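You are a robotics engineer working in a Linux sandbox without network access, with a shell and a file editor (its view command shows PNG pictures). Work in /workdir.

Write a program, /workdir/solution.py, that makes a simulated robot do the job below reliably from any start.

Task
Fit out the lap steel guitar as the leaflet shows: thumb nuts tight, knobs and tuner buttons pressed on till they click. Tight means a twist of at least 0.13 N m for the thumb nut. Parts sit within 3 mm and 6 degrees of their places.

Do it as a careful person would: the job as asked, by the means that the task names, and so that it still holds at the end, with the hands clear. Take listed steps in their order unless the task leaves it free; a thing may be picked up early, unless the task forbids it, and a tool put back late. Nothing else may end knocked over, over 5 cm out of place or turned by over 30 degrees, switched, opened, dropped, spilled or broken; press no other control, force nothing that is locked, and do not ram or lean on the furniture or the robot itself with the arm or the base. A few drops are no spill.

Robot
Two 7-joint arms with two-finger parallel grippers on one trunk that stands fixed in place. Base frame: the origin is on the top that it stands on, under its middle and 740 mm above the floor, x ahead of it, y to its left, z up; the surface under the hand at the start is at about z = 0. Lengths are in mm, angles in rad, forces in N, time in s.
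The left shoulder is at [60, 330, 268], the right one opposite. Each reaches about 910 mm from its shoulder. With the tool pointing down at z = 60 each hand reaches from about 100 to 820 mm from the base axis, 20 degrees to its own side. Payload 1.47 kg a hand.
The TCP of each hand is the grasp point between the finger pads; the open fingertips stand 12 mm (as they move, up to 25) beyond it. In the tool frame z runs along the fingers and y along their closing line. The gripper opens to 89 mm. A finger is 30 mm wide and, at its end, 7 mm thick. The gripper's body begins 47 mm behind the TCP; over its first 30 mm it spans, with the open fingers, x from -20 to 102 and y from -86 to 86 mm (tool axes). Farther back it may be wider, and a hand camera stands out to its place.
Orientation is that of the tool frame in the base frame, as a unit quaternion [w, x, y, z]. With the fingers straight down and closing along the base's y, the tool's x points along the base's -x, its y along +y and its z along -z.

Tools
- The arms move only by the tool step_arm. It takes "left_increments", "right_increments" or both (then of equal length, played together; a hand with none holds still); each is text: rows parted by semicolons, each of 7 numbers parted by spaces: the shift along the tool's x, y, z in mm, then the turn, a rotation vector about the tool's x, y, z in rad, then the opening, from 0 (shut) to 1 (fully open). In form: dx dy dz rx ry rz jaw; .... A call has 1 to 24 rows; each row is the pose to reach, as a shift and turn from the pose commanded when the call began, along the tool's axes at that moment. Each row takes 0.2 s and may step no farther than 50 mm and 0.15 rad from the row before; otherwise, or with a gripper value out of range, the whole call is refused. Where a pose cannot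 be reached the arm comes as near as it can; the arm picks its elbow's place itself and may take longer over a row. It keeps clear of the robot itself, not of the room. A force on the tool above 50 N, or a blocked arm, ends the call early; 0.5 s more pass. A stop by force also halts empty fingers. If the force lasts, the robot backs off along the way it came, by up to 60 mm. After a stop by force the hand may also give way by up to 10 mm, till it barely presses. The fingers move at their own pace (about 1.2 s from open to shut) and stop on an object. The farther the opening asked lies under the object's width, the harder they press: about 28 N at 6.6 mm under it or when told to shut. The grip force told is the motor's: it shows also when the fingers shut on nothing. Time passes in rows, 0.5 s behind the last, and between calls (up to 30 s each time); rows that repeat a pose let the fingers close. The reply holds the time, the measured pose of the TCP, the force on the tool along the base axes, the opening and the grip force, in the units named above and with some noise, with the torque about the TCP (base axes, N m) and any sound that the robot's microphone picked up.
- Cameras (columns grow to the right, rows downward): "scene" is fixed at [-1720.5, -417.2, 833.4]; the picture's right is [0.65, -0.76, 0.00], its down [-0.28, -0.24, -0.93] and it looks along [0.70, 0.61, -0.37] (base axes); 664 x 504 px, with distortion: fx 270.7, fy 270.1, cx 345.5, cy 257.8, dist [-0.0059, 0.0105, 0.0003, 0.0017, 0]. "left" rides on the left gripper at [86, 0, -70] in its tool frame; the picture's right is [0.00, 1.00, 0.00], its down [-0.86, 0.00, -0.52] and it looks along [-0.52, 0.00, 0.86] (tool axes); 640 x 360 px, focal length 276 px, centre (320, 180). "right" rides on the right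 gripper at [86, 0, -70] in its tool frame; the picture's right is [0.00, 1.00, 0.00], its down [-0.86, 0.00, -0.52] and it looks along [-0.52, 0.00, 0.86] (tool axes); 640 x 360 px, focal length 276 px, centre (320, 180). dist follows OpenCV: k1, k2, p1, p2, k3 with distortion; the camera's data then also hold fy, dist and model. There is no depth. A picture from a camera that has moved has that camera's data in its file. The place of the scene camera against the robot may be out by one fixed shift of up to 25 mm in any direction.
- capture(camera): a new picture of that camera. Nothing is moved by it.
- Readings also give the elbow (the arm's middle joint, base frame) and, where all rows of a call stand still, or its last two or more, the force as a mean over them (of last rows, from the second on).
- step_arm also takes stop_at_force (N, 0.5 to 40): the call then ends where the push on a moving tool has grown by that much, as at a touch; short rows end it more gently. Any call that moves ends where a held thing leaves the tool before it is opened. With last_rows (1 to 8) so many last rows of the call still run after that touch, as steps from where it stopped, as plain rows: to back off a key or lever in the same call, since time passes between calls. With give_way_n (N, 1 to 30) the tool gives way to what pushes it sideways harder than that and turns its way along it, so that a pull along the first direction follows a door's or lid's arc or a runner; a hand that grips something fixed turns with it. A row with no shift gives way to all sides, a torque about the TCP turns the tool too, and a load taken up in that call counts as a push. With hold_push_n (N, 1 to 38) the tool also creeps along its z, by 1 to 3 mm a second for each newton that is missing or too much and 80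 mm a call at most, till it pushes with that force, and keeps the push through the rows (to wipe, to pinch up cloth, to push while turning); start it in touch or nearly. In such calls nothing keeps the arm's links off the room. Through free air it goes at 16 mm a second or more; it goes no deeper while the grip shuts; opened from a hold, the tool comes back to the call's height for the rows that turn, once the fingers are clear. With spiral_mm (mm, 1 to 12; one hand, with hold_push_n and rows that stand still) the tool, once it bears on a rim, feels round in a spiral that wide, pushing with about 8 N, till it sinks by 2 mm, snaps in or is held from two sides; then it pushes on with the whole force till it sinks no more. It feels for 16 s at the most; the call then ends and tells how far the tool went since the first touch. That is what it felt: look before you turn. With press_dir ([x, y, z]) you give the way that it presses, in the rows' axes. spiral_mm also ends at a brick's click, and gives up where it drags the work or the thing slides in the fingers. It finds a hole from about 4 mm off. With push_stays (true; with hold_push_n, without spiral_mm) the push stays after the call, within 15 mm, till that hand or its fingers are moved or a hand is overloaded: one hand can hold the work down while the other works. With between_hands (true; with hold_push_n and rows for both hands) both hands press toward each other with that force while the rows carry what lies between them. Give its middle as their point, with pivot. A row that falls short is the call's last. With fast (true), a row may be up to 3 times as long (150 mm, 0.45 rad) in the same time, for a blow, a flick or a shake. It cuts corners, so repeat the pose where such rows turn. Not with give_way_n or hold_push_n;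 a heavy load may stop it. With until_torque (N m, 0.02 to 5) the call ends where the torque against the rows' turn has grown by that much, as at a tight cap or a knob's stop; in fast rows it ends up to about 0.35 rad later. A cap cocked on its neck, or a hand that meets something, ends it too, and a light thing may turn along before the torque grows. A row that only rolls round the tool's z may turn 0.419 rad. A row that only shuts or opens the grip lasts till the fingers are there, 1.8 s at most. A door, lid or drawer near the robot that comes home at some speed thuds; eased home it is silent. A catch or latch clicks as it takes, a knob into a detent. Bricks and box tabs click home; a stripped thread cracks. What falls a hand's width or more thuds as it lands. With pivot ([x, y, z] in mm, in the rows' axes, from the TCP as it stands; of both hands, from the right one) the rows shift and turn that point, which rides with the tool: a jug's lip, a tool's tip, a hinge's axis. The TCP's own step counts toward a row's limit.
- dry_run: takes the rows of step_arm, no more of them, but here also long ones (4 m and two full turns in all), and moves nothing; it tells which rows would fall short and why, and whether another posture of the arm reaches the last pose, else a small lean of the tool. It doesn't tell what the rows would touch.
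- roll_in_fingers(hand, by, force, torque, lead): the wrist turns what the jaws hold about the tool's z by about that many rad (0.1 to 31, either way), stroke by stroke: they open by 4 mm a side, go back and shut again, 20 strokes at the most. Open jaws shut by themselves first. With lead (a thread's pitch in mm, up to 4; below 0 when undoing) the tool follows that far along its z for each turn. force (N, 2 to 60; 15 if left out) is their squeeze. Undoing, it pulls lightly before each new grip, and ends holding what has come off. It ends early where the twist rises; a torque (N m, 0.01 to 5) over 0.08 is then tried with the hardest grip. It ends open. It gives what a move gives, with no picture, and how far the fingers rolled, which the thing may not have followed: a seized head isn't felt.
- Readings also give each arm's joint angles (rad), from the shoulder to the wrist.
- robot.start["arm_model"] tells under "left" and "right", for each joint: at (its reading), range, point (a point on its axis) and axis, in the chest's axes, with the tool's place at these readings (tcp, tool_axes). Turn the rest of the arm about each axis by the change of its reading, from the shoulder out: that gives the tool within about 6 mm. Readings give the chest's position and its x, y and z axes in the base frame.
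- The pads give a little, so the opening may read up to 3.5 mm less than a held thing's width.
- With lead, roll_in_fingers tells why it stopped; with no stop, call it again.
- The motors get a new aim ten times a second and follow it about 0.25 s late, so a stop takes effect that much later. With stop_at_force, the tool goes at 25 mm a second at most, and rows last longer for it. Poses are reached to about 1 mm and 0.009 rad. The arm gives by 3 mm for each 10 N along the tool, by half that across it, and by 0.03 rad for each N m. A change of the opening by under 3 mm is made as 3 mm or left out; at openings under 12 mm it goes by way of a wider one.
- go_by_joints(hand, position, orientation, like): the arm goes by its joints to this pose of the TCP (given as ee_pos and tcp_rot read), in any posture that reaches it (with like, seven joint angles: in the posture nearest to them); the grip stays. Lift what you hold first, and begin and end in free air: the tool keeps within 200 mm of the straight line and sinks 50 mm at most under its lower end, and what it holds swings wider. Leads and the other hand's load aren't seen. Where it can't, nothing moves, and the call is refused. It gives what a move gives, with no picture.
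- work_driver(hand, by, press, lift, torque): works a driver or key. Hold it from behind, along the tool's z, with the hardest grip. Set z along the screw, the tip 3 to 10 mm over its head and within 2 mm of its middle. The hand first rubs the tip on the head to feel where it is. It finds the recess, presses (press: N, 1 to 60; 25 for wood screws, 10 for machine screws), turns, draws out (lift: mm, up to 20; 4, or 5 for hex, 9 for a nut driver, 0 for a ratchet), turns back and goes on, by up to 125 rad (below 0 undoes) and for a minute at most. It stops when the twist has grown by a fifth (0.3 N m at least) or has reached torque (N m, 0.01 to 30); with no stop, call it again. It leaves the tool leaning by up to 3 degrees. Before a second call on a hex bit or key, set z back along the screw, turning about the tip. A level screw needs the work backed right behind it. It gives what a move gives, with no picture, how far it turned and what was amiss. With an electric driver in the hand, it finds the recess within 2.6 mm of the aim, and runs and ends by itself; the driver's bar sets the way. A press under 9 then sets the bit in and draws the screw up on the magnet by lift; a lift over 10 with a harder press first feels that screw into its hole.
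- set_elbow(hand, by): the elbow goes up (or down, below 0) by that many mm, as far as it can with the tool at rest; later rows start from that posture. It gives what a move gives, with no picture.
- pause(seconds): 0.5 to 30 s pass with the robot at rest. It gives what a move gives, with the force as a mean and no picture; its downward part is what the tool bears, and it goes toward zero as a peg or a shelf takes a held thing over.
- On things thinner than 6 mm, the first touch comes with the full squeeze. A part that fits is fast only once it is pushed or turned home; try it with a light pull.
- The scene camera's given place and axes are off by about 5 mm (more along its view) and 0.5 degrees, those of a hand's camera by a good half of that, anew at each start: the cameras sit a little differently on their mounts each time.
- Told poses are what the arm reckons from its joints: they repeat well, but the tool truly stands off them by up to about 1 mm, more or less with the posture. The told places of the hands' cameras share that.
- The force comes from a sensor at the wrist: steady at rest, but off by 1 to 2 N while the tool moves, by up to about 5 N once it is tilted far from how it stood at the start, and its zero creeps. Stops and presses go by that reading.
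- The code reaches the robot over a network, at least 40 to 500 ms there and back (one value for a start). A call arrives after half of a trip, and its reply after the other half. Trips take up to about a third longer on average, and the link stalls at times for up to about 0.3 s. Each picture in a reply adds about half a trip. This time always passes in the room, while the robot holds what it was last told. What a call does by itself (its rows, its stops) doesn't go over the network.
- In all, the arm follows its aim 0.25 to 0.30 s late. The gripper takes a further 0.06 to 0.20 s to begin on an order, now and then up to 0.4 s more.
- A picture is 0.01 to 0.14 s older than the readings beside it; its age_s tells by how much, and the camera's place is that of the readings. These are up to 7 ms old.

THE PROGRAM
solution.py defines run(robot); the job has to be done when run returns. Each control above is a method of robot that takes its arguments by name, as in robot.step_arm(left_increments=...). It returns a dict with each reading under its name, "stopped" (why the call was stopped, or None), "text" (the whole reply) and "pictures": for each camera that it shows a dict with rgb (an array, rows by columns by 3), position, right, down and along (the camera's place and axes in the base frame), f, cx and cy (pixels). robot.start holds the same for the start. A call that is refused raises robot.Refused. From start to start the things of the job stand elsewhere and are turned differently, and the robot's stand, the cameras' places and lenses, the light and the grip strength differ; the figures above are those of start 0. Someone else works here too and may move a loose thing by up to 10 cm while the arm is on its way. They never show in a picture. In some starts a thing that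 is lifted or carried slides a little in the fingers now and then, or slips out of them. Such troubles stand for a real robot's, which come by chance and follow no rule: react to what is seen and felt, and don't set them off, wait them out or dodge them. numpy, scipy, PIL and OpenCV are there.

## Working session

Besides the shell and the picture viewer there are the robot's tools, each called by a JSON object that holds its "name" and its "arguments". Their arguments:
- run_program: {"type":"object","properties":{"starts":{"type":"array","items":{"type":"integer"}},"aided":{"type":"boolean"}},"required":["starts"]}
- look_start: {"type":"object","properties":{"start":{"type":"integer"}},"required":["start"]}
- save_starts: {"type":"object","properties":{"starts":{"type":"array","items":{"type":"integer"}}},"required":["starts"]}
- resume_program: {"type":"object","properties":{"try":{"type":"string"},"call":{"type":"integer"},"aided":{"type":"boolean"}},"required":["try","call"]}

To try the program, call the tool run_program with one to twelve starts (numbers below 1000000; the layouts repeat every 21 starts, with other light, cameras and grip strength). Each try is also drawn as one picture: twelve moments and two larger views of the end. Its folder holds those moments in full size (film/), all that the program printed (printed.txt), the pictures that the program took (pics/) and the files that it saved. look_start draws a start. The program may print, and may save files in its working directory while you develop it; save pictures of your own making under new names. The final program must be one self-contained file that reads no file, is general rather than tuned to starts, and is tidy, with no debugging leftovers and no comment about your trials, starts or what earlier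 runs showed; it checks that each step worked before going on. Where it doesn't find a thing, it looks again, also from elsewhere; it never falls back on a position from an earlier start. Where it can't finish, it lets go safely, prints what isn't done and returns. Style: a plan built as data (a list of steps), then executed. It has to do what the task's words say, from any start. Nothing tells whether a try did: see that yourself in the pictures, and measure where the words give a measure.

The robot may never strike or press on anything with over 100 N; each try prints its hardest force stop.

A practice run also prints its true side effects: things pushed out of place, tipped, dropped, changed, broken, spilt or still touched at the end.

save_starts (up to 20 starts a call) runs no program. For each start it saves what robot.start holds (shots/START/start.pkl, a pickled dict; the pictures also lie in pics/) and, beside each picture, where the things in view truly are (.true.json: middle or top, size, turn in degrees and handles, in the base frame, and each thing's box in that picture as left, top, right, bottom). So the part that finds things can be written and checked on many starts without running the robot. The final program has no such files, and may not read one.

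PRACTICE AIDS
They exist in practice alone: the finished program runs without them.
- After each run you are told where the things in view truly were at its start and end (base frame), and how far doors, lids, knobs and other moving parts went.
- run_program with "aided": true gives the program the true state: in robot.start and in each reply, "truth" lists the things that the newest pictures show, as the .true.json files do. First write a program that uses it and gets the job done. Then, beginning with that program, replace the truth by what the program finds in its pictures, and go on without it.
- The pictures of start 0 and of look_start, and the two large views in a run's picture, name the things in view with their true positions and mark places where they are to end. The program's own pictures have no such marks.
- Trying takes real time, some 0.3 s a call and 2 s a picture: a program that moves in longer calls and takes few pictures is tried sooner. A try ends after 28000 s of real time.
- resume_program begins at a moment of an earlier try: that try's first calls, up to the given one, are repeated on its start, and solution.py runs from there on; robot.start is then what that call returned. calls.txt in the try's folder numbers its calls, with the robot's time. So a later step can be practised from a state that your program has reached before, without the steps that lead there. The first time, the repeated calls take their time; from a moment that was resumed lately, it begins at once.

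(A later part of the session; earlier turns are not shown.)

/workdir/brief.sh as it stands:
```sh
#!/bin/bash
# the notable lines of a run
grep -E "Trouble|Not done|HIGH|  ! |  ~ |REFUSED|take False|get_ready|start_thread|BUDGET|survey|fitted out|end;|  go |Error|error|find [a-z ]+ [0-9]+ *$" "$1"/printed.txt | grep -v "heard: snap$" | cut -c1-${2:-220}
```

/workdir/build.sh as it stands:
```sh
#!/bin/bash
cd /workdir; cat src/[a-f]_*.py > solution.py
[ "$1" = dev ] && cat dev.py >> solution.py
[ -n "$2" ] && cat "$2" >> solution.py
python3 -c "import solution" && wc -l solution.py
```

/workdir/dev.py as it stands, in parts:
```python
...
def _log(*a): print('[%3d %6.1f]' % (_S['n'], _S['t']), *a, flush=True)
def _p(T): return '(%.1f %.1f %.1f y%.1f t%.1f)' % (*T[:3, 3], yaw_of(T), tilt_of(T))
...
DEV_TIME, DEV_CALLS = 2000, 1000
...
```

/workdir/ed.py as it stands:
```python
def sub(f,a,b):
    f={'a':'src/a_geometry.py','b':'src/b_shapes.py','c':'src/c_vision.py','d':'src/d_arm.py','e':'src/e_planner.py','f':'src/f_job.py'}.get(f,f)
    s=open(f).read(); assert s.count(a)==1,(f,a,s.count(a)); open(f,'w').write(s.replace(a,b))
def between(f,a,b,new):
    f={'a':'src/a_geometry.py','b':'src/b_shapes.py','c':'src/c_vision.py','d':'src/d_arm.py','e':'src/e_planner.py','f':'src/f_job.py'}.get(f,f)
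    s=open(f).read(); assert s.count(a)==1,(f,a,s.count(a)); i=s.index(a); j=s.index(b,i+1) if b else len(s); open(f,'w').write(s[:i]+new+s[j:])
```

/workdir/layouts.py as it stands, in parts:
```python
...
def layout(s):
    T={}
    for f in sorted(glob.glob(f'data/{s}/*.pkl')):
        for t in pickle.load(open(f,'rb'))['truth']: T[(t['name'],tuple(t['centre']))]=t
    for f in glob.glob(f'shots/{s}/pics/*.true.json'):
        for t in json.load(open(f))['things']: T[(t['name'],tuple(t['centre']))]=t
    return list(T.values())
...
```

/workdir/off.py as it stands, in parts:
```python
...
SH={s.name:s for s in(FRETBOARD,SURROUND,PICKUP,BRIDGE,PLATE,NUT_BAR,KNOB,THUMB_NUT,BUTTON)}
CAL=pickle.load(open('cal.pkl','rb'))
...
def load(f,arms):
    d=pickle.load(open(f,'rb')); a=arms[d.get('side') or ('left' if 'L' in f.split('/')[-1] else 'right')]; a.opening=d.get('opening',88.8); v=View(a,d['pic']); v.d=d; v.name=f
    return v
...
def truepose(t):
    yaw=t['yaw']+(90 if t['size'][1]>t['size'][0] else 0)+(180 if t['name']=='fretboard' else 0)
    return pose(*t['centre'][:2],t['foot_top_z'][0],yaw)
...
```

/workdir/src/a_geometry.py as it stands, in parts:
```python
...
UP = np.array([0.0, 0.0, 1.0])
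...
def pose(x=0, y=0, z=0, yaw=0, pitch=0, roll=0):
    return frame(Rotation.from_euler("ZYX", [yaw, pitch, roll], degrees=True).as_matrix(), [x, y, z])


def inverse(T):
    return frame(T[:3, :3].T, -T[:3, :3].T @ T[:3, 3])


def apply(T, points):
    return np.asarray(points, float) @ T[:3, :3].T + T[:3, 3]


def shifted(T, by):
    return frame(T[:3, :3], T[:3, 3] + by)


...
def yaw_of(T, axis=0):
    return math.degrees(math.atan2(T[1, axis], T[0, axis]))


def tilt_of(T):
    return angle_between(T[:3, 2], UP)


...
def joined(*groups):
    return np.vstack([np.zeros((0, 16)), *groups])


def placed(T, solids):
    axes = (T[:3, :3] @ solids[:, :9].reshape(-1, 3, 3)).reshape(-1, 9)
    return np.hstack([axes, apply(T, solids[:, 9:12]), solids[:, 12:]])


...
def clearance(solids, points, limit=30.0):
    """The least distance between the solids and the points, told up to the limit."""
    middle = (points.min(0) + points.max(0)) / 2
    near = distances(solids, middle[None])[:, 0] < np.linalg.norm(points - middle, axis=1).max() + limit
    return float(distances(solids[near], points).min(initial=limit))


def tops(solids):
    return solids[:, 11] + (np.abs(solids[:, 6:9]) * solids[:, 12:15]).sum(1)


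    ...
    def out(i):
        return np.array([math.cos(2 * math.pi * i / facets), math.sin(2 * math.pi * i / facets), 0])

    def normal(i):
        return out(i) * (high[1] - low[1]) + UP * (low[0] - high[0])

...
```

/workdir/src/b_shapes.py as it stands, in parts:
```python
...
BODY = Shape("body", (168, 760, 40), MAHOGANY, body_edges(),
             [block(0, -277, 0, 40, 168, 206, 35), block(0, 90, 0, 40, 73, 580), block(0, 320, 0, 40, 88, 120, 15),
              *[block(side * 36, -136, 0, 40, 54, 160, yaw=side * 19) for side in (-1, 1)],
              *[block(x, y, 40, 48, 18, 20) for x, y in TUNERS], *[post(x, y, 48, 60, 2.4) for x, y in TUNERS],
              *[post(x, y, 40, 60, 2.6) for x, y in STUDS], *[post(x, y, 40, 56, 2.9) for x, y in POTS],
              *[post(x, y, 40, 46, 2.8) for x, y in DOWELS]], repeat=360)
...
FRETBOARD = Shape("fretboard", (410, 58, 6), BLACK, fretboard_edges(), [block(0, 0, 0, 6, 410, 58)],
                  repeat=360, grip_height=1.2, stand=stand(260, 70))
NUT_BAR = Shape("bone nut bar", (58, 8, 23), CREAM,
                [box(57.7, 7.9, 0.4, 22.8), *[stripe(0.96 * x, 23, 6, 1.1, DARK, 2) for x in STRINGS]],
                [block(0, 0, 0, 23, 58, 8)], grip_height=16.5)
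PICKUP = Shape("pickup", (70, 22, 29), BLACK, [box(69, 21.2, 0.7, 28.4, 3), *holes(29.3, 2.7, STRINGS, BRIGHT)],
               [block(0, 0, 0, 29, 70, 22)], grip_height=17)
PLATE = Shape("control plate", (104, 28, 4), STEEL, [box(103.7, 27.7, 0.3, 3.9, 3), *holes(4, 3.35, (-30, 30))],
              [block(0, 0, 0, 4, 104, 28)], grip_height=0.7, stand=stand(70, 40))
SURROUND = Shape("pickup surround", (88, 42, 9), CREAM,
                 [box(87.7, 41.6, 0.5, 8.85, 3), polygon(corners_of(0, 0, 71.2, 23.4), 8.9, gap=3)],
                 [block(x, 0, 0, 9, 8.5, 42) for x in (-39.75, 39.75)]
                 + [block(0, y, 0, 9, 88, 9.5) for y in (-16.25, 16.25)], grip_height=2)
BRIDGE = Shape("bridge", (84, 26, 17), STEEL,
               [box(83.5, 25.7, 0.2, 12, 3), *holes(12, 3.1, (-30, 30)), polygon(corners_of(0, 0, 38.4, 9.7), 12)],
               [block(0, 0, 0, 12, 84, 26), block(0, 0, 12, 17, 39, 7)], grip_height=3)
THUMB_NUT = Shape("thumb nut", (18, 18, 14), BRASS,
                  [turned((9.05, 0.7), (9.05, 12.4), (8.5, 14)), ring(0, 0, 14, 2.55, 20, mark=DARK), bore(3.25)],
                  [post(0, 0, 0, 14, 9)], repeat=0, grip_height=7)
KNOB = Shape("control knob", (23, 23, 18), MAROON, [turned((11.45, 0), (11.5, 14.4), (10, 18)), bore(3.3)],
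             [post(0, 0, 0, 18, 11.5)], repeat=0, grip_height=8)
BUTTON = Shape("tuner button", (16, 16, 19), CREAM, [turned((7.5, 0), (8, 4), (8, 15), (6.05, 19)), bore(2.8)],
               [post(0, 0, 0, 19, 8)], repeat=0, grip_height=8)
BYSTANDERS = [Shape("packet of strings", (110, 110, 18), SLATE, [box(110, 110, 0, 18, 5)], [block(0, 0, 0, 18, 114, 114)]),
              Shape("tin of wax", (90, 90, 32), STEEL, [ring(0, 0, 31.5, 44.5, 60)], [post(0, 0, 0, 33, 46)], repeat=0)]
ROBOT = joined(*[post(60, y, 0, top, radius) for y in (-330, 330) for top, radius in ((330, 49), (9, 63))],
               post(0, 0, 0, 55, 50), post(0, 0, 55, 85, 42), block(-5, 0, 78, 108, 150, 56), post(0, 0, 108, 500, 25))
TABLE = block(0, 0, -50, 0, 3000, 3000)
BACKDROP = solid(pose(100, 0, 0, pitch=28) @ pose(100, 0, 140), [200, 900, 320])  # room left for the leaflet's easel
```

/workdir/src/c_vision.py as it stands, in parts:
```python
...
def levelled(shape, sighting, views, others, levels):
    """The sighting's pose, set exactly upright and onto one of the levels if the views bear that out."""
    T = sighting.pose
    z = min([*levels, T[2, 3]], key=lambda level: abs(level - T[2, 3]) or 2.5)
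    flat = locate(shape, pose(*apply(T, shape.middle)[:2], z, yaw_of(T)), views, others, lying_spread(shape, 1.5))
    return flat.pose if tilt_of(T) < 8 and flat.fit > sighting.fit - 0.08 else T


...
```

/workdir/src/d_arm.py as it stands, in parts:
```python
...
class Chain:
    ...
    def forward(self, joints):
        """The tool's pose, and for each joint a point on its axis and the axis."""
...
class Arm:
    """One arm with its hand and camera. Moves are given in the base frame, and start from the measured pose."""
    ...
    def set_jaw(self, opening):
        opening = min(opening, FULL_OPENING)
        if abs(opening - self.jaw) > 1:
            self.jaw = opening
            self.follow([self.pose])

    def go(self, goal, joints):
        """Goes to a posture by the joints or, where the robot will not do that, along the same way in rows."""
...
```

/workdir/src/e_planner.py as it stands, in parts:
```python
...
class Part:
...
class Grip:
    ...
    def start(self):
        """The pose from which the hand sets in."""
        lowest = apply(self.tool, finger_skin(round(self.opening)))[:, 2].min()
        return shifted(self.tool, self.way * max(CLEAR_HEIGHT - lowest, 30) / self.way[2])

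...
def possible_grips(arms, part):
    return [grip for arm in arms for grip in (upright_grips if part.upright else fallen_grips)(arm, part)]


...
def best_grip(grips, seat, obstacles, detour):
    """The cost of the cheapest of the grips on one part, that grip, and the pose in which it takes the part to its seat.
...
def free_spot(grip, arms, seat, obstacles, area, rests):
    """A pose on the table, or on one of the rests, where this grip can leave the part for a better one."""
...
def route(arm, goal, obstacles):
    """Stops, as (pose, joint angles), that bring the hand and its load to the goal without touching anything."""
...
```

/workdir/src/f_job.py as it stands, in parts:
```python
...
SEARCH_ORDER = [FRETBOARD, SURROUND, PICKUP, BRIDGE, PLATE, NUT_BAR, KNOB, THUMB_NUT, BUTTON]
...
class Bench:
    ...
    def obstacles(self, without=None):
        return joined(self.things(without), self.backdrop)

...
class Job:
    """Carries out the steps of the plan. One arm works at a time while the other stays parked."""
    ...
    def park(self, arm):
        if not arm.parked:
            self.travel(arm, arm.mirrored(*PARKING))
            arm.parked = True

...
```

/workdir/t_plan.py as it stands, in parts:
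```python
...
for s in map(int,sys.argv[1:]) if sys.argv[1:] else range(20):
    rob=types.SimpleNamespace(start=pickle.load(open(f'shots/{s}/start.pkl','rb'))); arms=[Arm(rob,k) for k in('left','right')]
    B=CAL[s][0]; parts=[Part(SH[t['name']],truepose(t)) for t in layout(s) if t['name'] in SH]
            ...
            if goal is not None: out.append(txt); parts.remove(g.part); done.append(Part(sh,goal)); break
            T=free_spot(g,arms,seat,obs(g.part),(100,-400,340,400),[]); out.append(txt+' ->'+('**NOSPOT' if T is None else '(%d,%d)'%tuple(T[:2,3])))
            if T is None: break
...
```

View /workdir/v/m.png

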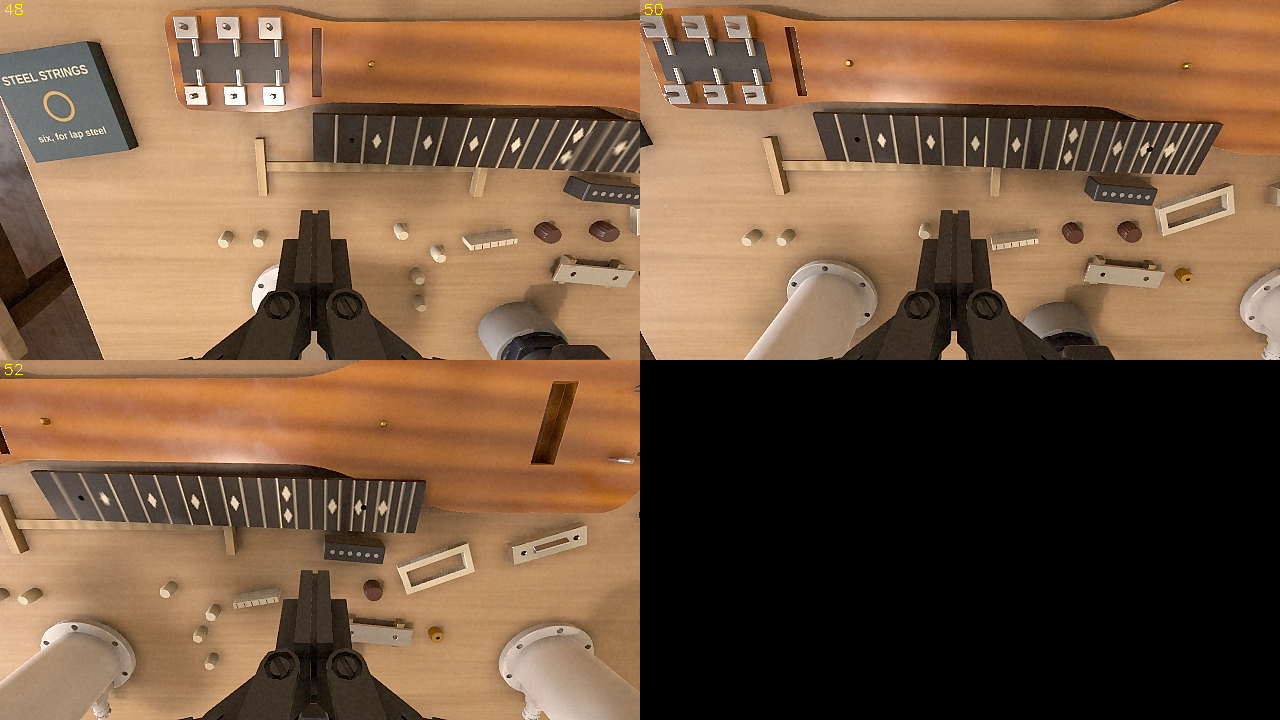

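```bash
cd /workdir && python3 - <<'E'
from ed import *
sub('c','''    return flat.pose if tilt_of(T) < 8 and flat.fit > sighting.fit - 0.08 else T''','''    return flat.pose if tilt_of(T) < 20 and flat.fit > sighting.fit - 0.1 + tilt_of(T) / 150 else T''')
E
cat > t_right.py <<'E'
from off import *
import types
SEATS={FRETBOARD:pose(0,32.5,40,90),NUT_BAR:pose(0,245,32),PICKUP:pose(0,-273,26),PLATE:pose(64,-247,40,90),SURROUND:pose(0,-273,40),BRIDGE:pose(0,-337,40),THUMB_NUT:pose(30,-337,52),KNOB:pose(64,-217,45),BUTTON:pose(28,321,49)}
rng=np.random.default_rng(int(sys.argv[1]))
def lying(sh,x,y,z,yaw,roll,pitch=0):
    T=pose(0,0,0,yaw,pitch,roll); P=apply(T,sh.skin); return shifted(T,np.r_[np.array([x,y])-apply(T,sh.middle)[:2],z-P[:,2].min()])
for sh,roll in [(BUTTON,90),(BUTTON,180),(THUMB_NUT,90),(THUMB_NUT,180),(KNOB,90),(KNOB,180),(PICKUP,90),(PICKUP,180),(NUT_BAR,90),(NUT_BAR,180),(BRIDGE,90),(BRIDGE,160),(SURROUND,12),(PLATE,15),(SURROUND,180),(PLATE,180)]*int(sys.argv[2]):
    s=int(rng.integers(20))
    rob=types.SimpleNamespace(start=pickle.load(open(f'shots/{s}/start.pkl','rb'))); arms=[Arm(rob,k) for k in('left','right')]
    B=CAL[s][0]; parts=[Part(SH[t['name']],truepose(t)) for t in layout(s) if t['name'] in SH]
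    fixed=joined(ROBOT,placed(B,joined(BODY.solids,BACKDROP)),placed(B@pose(-42,515,0,8),BYSTANDERS[0].solids),placed(B@pose(-42,-525),BYSTANDERS[1].solids),*[placed(shifted(p.pose,-12*UP),p.shape.stand) for p in parts if p.shape.stand is not None]); t0=time.time()
    order=list(SEATS); me=[p for p in parts if p.shape is sh][0]; parts=[p for p in parts if order.index(p.shape)>=order.index(sh) and p is not me]
    ob=joined(fixed,*[p.solids for p in parts]); seat=B@SEATS[sh]
    for _ in range(100):
        xy=me.pose[:2,3]+(seat[:2,3]-me.pose[:2,3])*rng.uniform()+rng.normal(0,25,2)
        T=lying(sh,*xy,0,rng.uniform(0,360),roll)
        if clearance(ob,apply(T,sh.skin))>1: break
        T=shifted(T,40*UP)
        if 0.5>clearance(ob,apply(T,sh.skin))>-0.5 and clearance(ob,apply(T,sh.middle)[None]*[1,1,0]+[0,0,35])<-3: break
    me.pose=T; out=['%s roll %d at %s gap %.0f:'%(sh.name,roll,T[:3,3].round(),clearance(ob[tops(ob)>T[2,3]+10],apply(T,sh.skin)))]
    for k in range(5):
        c,g,goal=best_grip(possible_grips(arms,me),seat,ob,12 if sh.round else 25)
        if g is None: out.append('**NONE'); break
        txt='%s%.0f L%d r%d'%(g.arm.side[0],c,180-tilt_of(g.tool),g.relays)
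        if goal is not None: out.append(txt+' SEAT'); break
        T=free_spot(g,arms,seat,ob,(100,-400,340,400),[]); out.append(txt+' ->'+('**NOSPOT' if T is None else '(%d,%d,%.1f t%d L%d)'%(*T[:3,3],tilt_of(T),180-tilt_of(T@g.hold))))
        if T is None: break
        me.pose=pose(*T[:2,3],0,yaw_of(T)) if tilt_of(T)<45 else lying(sh,*apply(T,sh.middle)[:2],0,0,0) if 0 else shifted(T,-UP*apply(T,sh.skin)[:,2].min())
    print(s,'%.0fs'%(time.time()-t0),' | '.join(out),flush=True)
E
(timeout 500 python3 t_right.py 1 1 > /tmp/a 2>&1 & timeout 500 python3 t_right.py 2 1 > /tmp/b 2>&1; wait); cat /tmp/a /tmp/b
```

```text
9 1s tuner button roll 90 at [154. 277.   8.] gap 30: | l55 L39 r2 ->(225,9,8.0 t89 L39) | r32 L39 r1 ->(225,0,7.7 t0 L49) | l0 L0 r0 SEAT
10 1s tuner button roll 180 at [111. 224.  19.] gap 30: | l36 L39 r2 ->(190,125,18.7 t90 L49) | r32 L0 r2 ->(200,134,8.0 t90 L0) | l28 L39 r1 ->(200,125,7.7 t0 L50) | l0 L0 r0 SEAT
9 2s thumb nut roll 90 at [ 184. -296.    9.] gap 30: | r36 L40 r2 ->(225,-82,8.8 t90 L40) | l31 L50 r1 ->(200,-125,9.0 t0 L39) | r0 L0 r0 SEAT
15 2s thumb nut roll 180 at [ 284. -332.   14.] gap 13: | r43 L0 r3 ->(300,-375,14.0 t180 L0) | r36 L39 r2 ->(250,-68,17.7 t90 L50) | r29 L40 r1 ->(250,-75,12.7 t0 L50) | r0 L0 r0 SEAT
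5 1s control knob roll 90 at [265.  -4.  11.] gap 30: | l32 L0 r2 ->(275,-8,11.5 t90 L0) | l30 L39 r1 ->(275,0,8.7 t0 L50) | r0 L0 r0 SEAT
10 1s control knob roll 180 at [ 335. -153.   58.] gap 30: | r36 L39 r2 ->(250,-166,15.2 t90 L49) | r31 L39 r1 ->(250,-175,8.7 t0 L50) | r0 L0 r0 SEAT
8 1s pickup roll 90 at [ 350. -284.   51.] gap 30: | r45 L0 r2 ->(264,-100,11.0 t90 L0) | l43 L50 r1 ->(250,-100,0.0 t0 L39) | r0 L0 r0 SEAT
0 1s pickup roll 180 at [ 313. -130.   69.] gap 30: | r49 L40 r2 ->(250,-10,15.7 t90 L50) | l45 L0 r2 ->(260,-35,11.0 t90 L0) | l44 L50 r1 ->(275,25,0.0 t0 L40) | r1 L0 r0 SEAT
10 0s bone nut bar roll 90 at [322. 108.   4.] gap 4: | r47 L50 r1 ->(175,100,0.0 t0 L39) | l1 L0 r0 SEAT
16 1s bone nut bar roll 180 at [214. -35.  23.] gap 30: | r50 L39 r2 ->(211,125,22.7 t90 L49) | l40 L39 r1 ->(200,150,3.7 t0 L50) | l1 L0 r0 SEAT
16 1s bridge roll 90 at [ 305. -396.   53.] gap 30: | r45 L0 r2 ->(116,-100,13.0 t90 L0) | r42 L40 r1 ->(125,-100,9.7 t0 L49) | r0 L0 r0 SEAT
17 1s bridge roll 160 at [ 306. -386.   57.] gap 30: | r52 L40 r2 ->(242,-100,13.0 t70 L50) | l39 L25 r1 ->**NOSPOT
13 0s pickup surround roll 12 at [ 302. -308.   44.] gap 30: | r35 L0 r1 ->(250,-100,4.4 t12 L0) | r1 L0 r0 SEAT
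12 0s control plate roll 15 at [ 330. -315.   44.] gap 26: | r36 L0 r1 ->(249,-124,3.6 t15 L0) | r1 L0 r0 SEAT
1 2s pickup surround roll 180 at [ 232. -169.    9.] gap 10: | l56 L0 r3 ->**NOSPOT
13 2s control plate roll 180 at [ 224. -162.    4.] gap 5: | l66 L0 r3 ->**NOSPOT
16 1s tuner button roll 90 at [162. 173.   8.] gap 30: | l35 L25 r2 ->(209,125,8.0 t90 L25) | l26 L39 r1 ->(200,125,7.7 t0 L49) | l0 L0 r0 SEAT
5 2s tuner button roll 180 at [301. 407.  19.] gap 19: | l42 L0 r3 ->(275,50,19.0 t180 L0) | l36 L40 r2 ->(268,43,18.7 t90 L50) | l32 L0 r2 ->(275,40,8.0 t90 L0) | l31 L50 r1 ->(275,49,4.0 t0 L40) | l0 L0 r0 SEAT
18 0s thumb nut roll 90 at [ 135. -292.    9.] gap 26: | **NONE
18 2s thumb nut roll 180 at [ 243. -284.   54.] gap 30: | r36 L39 r2 ->(168,-125,17.7 t90 L49) | l32 L0 r2 ->(200,-132,9.0 t90 L0) | r26 L39 r1 ->(200,-125,12.7 t0 L50) | r0 L0 r0 SEAT
9 1s control knob roll 90 at [255. -29.  11.] gap 24: | r31 L50 r1 ->(225,-50,5.0 t0 L40) | r0 L0 r0 SEAT
17 1s control knob roll 180 at [ 293. -132.   18.] gap 18: | r36 L39 r2 ->(250,-116,15.2 t90 L49) | r27 L40 r1 ->(250,-125,8.7 t0 L50) | r0 L0 r0 SEAT
1 1s pickup roll 90 at [273. -48.  11.] gap 8: | l46 L0 r2 ->(260,-35,11.0 t89 L0) | l42 L40 r1 ->(250,-25,1.7 t0 L50) | r0 L0 r0 SEAT
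4 2s pickup roll 180 at [ 388. -198.   69.] gap 30: | r52 L39 r2 ->(250,-35,15.7 t90 L50) | r46 L0 r2 ->(260,-35,11.0 t90 L0) | l42 L39 r1 ->(250,-25,1.7 t0 L50) | r0 L0 r0 SEAT
15 1s bone nut bar roll 90 at [209. 103.   4.] gap 26: | r46 L0 r2 ->(250,38,4.0 t89 L0) | l44 L50 r1 ->(225,50,0.0 t0 L39) | l1 L0 r0 SEAT
11 2s bone nut bar roll 180 at [125. -58.  23.] gap 30: | r52 L39 r2 ->(250,61,22.7 t90 L50) | r45 L0 r2 ->(250,38,4.0 t90 L0) | l44 L50 r1 ->(225,50,0.0 t0 L39) | l1 L0 r0 SEAT
12 0s bridge roll 90 at [ 368. -407.   53.] gap 30: | r45 L39 r1 ->(250,-125,9.7 t0 L49) | r1 L0 r0 SEAT
10 1s bridge roll 160 at [ 319. -389.   57.] gap 30: | r49 L40 r2 ->(244,-144,13.0 t70 L50) | r40 L25 r1 ->**NOSPOT
5 1s pickup surround roll 12 at [ 201. -168.    4.] gap 30: | r38 L24 r1 ->(225,-150,4.4 t11 L24) | r1 L0 r0 SEAT
15 0s control plate roll 15 at [ 305. -179.   44.] gap 30: | r36 L0 r1 ->(225,50,3.6 t15 L0) | r1 L0 r0 SEAT
15 2s pickup surround roll 180 at [ 383. -155.   49.] gap 30: | r55 L0 r3 ->**NOSPOT
8 2s control plate roll 180 at [ 403. -282.   44.] gap 11: | r55 L0 r3 ->**NOSPOT
```

```bash
cd /workdir && cat > x_slip.py <<'E'

# practice only: lets each kind of part go once during a carry, to exercise the recovery
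_todo = set(SEARCH_ORDER); _rng = []
_bring = Job.bring
def _br(job, arm, goal):
    if not _rng: _rng.append(np.random.default_rng(int(abs(arm.robot.start['left_ee_pos'][0]) * 10) + SALT))
    if arm.load and arm.load.part.shape in _todo:
        shape = arm.load.part.shape; _todo.discard(shape); share = _rng[0].uniform(0, 1.05)
        for other in job.arms:
            if other is not arm: job.park(other)
        stops = route(arm, goal, joined(TABLE, job.bench.obstacles(arm.load.part)))
        path = [q for a, b in zip([arm.joints] + [s[1] for s in stops], [s[1] for s in stops]) for q in np.linspace(a, b, 10)]
        k = min(int(share * len(path)), len(path) - 1)
        for s in stops[:k // 10]: arm.go(*s)
        arm.go(arm.chain.forward(path[k])[0], path[k])
        _log('DROP', shape.name, 'share %.2f' % share, _p(arm.pose @ inverse(arm.load.hold)))
        w = arm.load.width; arm.set_jaw(w + 6)
        arm.set_jaw(0)
        _log('not noticed', arm.opening)
    return _bring(job, arm, goal)
Job.bring = _br
class _Skip(Exception): pass
def _sk(job, step): raise _Skip()
Job.screw = _sk
_co = Job.carry_out; _n = {}
def _c(job, step):
    _n[step.shape] = _n.get(step.shape, 0) + 1
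    if _n[step.shape] > 1 and step.shape.round: return
    with suppress(_Skip): _co(job, step)
Job.carry_out = _c
PASSES = 1; SALT = 0; DEV_TIME, DEV_CALLS = 2200, 1200
E
./build.sh dev x_slip.py; sed -i 's/|get_ready/|get_ready|DROP|not noticed|  add /' brief.sh
```

```text
1925 solution.py
```

{"name": "run_program", "arguments": {"starts": [2,12], "aided": true}}

```text
start 2: the program ran to its end; ended at 2050 s after 1200 calls; force stops 0; side effects: none; picture: runs/028_start2/film.png
truly, at the start (base frame, mm): fretboard middle [260.0, 235.0, 15.0], turned -90.0 degrees; bone nut bar middle [135.0, 10.0, 12.0], turned -9.0 degrees; pickup middle [229.0, -23.0, 15.0], turned -6.0 degrees; pickup surround middle [236.0, -124.0, 5.0], turned 6.0 degrees; control plate middle [151.0, -168.0, 14.0], turned -107.0 degrees; bridge middle [230.0, -289.0, 9.0], turned -9.0 degrees; control knob middle [159.0, 73.0, 9.0], turned -73.0 degrees; control knob middle [149.0, -62.0, 9.0], turned -76.0 degrees; lap steel body middle [372.0, 55.0, 30.0], turned -90.0 degrees; leaflet middle [582.0, 50.0, 133.0], turned -87.0 degrees; tin of wax middle [330.0, -470.0, 16.0], turned -90.0 degrees
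truly, at the end (base frame, mm): fretboard middle [301.0, 222.0, 11.0], turned -89.0 degrees; bone nut bar middle [200.0, 150.0, 4.0], turned 48.0 degrees; pickup middle [373.0, -218.0, 41.0], turned -90.0 degrees; pickup surround middle [372.0, -217.0, 45.0], turned -90.0 degrees; control plate middle [436.0, -192.0, 42.0], turned -90.0 degrees; bridge middle [210.0, -75.0, 9.0], turned -179.0 degrees; thumb nut middle [232.0, -218.0, 7.0], turned -92.0 degrees; thumb nut middle [160.0, -320.0, 7.0], turned -57.0 degrees; control knob middle [159.0, 73.0, 9.0], turned -73.0 degrees; control knob middle [149.0, -62.0, 9.0], turned -76.0 degrees; tuner button middle [110.0, 81.0, 10.0], turned -52.0 degrees; lap steel body middle [372.0, 55.0, 30.0], turned -90.0 degrees; short batten rest middle [81.0, -142.0, 6.0], turned -82.0 degrees; tin of wax middle [330.0, -470.0, 16.0], turned -90.0 degrees; long batten rest middle [253.0, 235.0, 6.0], turned -90.0 degrees; leaflet middle [582.0, 50.0, 133.0], turned -87.0 degrees
6) 
[1132 1926.5]   lower gap -2.00 at (200.0 -25.0 9.2 y135.1 t0.0) off [-0.01  0.1 ] F [-0.8 -0.8  0.1] 
[1141 1940.6]   candidates bridge 3 views: (196.3 -29.7 16.4 y135.9 t158.9) ev0.55(f0.71 s1.74 c0.99) err[ 0.4 -0.5  0.5] tilt 157 (cpu 3.6)
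[1141 1940.6]   add bridge (196.3 -29.7 16.4 y135.9 t158.9) loose 
[1141 1940.6]   choose left bridge at (196.3 -29.7 16.4 y135.9 t158.9) tool (204.5 -21.2 21.4 y-134.1 t130.0) lean 0 w 84 open 88 RELAY 2 
[1150 1960.4]   take True opening 84.0 
[1151 1960.4]     see bridge fit 0.65 share 0.54 d [-1.29 -0.14  1.08] [ 0.11 -1.22 -0.2 ] err[ 0.5 -0.7 -0.9] tilt 157
[1157 1972.8]   lower gap -0.40 at (217.1 -75.0 12.1 y89.9 t68.9) off [ 0.18 -0.94] F [-0.7 -1.1 -0.4] 
[1166 1985.7]   candidates bridge 3 views: (233.1 -74.8 13.4 y90.1 t88.6) ev0.75(f0.74 s2.21 c0.88) err[-4.4 -0.8  0.6] tilt 90 ; (234.2 -79.2 52.2 y103.1 t119.6) ev0.20(f0.51 s2.41 c0.26) err[12.5 -5.2 35. ] tilt 90 (cpu 3.8)
[1166 1985.7]   add bridge (233.1 -74.8 13.4 y90.1 t88.6) loose 
[1166 1985.7]   choose left bridge at (233.1 -74.8 13.4 y90.1 t88.6) tool (221.4 -74.8 29.8 y-179.9 t140.0) lean 0 w 84 open 88 RELAY 1 
[1169 1995.6]   get_ready False  shunned 4 
[1176 2005.9]   candidates bridge 3 views: (232.8 -74.6 12.8 y90.1 t88.8) ev0.78(f0.75 s2.21 c0.86) err[-4.7 -0.6 -0.1] tilt 90 ; (235.7 -64.6 54.8 y78.0 t119.6) ev0.18(f0.50 s2.42 c0.22) err[14.1  9.4 37.6] tilt 90 (cpu 3.6)
[1176 2005.9]   add bridge (232.8 -74.6 12.8 y90.1 t88.8) loose 
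[1176 2005.9]   choose left bridge at (232.8 -74.6 12.8 y90.1 t88.8) tool (221.2 -74.7 29.6 y-179.9 t140.0) lean 0 w 84 open 88 RELAY 1 
[1184 2022.2]   take False opening 88.7 
[1191 2032.1]   candidates bridge 3 views: (233.1 -74.5 13.1 y90.0 t88.9) ev0.75(f0.74 s2.21 c0.86) err[-4.4 -0.5  0.2] tilt 90 ; (234.4 -79.1 52.6 y105.0 t119.4) ev0.23(f0.53 s2.41 c0.26) err[12.8 -5.2 35.4] tilt 90 ; (301.2 9.4 49.7 y141.9 t141.9) ev0.01(f0.41 s1.06 c0.40) err[67.6 80.8 30. ] tilt 90 (cpu 3.2)
[1191 2032.1]   add bridge (233.1 -74.5 13.1 y90.0 t88.9) loose 
[1191 2032.1]   choose left bridge at (233.1 -74.5 13.1 y90.0 t88.9) tool (221.5 -74.5 29.6 y-180.0 t140.0) lean 0 w 84 open 88 RELAY 1 
[1200 2050.0]   ~ step_arm stopped in row 4 (left hand): the held thing left the tool; the commanded pose is now the measured one
[1200 2050.0]   ! take the part slipped out of the fingers
Trouble with the bridge at (0, -337) on the body: the part slipped out of the fingers.
BUDGET EXHAUSTED
[1201 2050.0] end; real 1650 s

start 12: the program ran to its end; ended at 916 s after 528 calls; force stops 0; side effects: none; picture: runs/028_start12/film.png
truly, at the start (base frame, mm): fretboard middle [260.0, 135.0, 15.0], turned -90.0 degrees; pickup middle [251.0, -124.0, 15.0], turned 10.0 degrees; pickup surround middle [215.0, -265.0, 5.0], turned -18.0 degrees; bridge middle [233.0, -391.0, 9.0], turned -4.0 degrees; thumb nut middle [248.0, -464.0, 7.0], turned -116.0 degrees; lap steel body middle [372.0, -45.0, 30.0], turned -90.0 degrees; leaflet middle [592.0, 12.0, 133.0], turned -97.0 degrees; tin of wax middle [330.0, -570.0, 16.0], turned -90.0 degrees; long batten rest middle [260.0, 135.0, 6.0], turned -90.0 degrees
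truly, at the end (base frame, mm): fretboard middle [355.0, 0.0, 43.0], turned -87.0 degrees; pickup middle [373.0, -305.0, 41.0], turned 93.0 degrees; pickup surround middle [373.0, -306.0, 45.0], turned 93.0 degrees; control plate middle [290.0, -148.0, 2.0], turned -106.0 degrees; bridge middle [377.0, -369.0, 49.0], turned -86.0 degrees; thumb nut middle [188.0, -362.0, 7.0], turned -82.0 degrees; thumb nut middle [347.0, -371.0, 64.0], turned -94.0 degrees; control knob middle [165.0, -116.0, 9.0], turned -97.0 degrees; control knob middle [135.0, -166.0, 9.0], turned -86.0 degrees; tuner button middle [110.0, 23.0, 10.0], turned -86.0 degrees; tuner button middle [218.0, 61.0, 8.0], turned 0.0 degrees; tuner button middle [108.0, -39.0, 10.0], turned -75.0 degrees; tin of wax middle [330.0, -570.0, 16.0], turned -90.0 degrees; packet of strings middle [330.0, 470.0, 9.0], turned -82.0 degrees; banded pack of coasters middle [340.0, 770.0, 12.0], turned -90.0 degrees; short batten rest middle [139.0, -250.0, 6.0], turned -86.0 degrees
[-1.1  1.3 -0.2] tilt 0 
[523  906.3]   in_place True fit 0.85 share 1.33 col 0.75 d [ 0.2  -0.77  0.14] 0.3deg err[-1.1  0.7 -0.2] tilt 0 
[523  906.3]   in_place True fit 0.85 share 0.76 col 0.94 d [ 0.56 -0.26 -0.15] 0.6deg err[-1.2  0.8 -0.7] tilt 0 
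[523  906.3]   in_place False fit 0.00 share 0.00 col 0.00 d [0. 0. 0.] 0.0deg err[-0.4  0.8 -0.7] tilt 0 
[525  910.3]     see body fit 0.75 share 0.66 d [-1.03 -0.53  0.05] [ 0.   -0.   -0.17] err[-1.4  0.8 -0.2] tilt 0
[525  910.3]   follow_body (355.2 -32.4 -0.2 y3.4 t0.0) err[-1.8  0.6 -0.2] tilt 0 
[525  910.3]   in_place True fit 0.84 share 0.77 col 0.78 d [ 0.06  0.11 -0.3 ] 0.7deg err[-1.5  0.1 -0.7] tilt 0 
[525  910.3]   in_place False fit 0.00 share 0.00 col 0.00 d [0. 0. 0.] 0.0deg err[-1.5  1.1 -0.7] tilt 180 
[525  910.3]   in_place True fit 0.87 share 0.82 col 0.96 d [ 0.21 -0.32  0.21] 0.3deg err[-1.5  1.1 -0.7] tilt 180 
[525  910.3]   in_place False fit 0.00 share 0.00 col 0.00 d [0. 0. 0.] 0.0deg err[-1.7  0.2 -0.7] tilt 0 
[525  910.3]   in_place True fit 0.67 share 0.83 col 0.72 d [ 0.2   0.37 -0.39] 0.9deg err[-1.7  0.2 -0.7] tilt 0 
[525  910.3]   in_place False fit 0.00 share 0.00 col 0.00 d [0. 0. 0.] 0.0deg err[-1.4  0.2  0.2] tilt 0 
[525  910.3]   in_place True fit 0.73 share 0.97 col 0.77 d [-0.49  0.36 -0.37] 0.6deg err[-1.4  0.2  0.2] tilt 0 
[525  910.3]   review left: ['the control plate at (64, -247) on the body', 'the thumb nut at (-30, -337) on the body', 'the thumb nut at (30, -337) on the body', 'the control knob at (64, -217) on the body', 'the control knob at (64, -277) on the body', 'the tuner button at (28, 357) on the body', 'the tuner button at (28, 321) on the body', 'the tuner button at (28, 285) on the body', 'the tuner button at (-28, 357) on the body', 'the tuner button at (-28, 321) on the body', 'the tuner button at (-28, 285) on the body'] (cpu 1.8)
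Not done: the control plate at (64, -247) on the body.
Not done: the thumb nut at (-30, -337) on the body.
Not done: the thumb nut at (30, -337) on the body.
Not done: the control knob at (64, -217) on the body.
Not done: the control knob at (64, -277) on the body.
Not done: the tuner button at (28, 357) on the body.
Not done: the tuner button at (28, 321) on the body.
Not done: the tuner button at (28, 285) on the body.
Not done: the tuner button at (-28, 357) on the body.
Not done: the tuner button at (-28, 321) on the body.
Not done: the tuner button at (-28, 285) on the body.
[527  915.5] end; real 777 s
```

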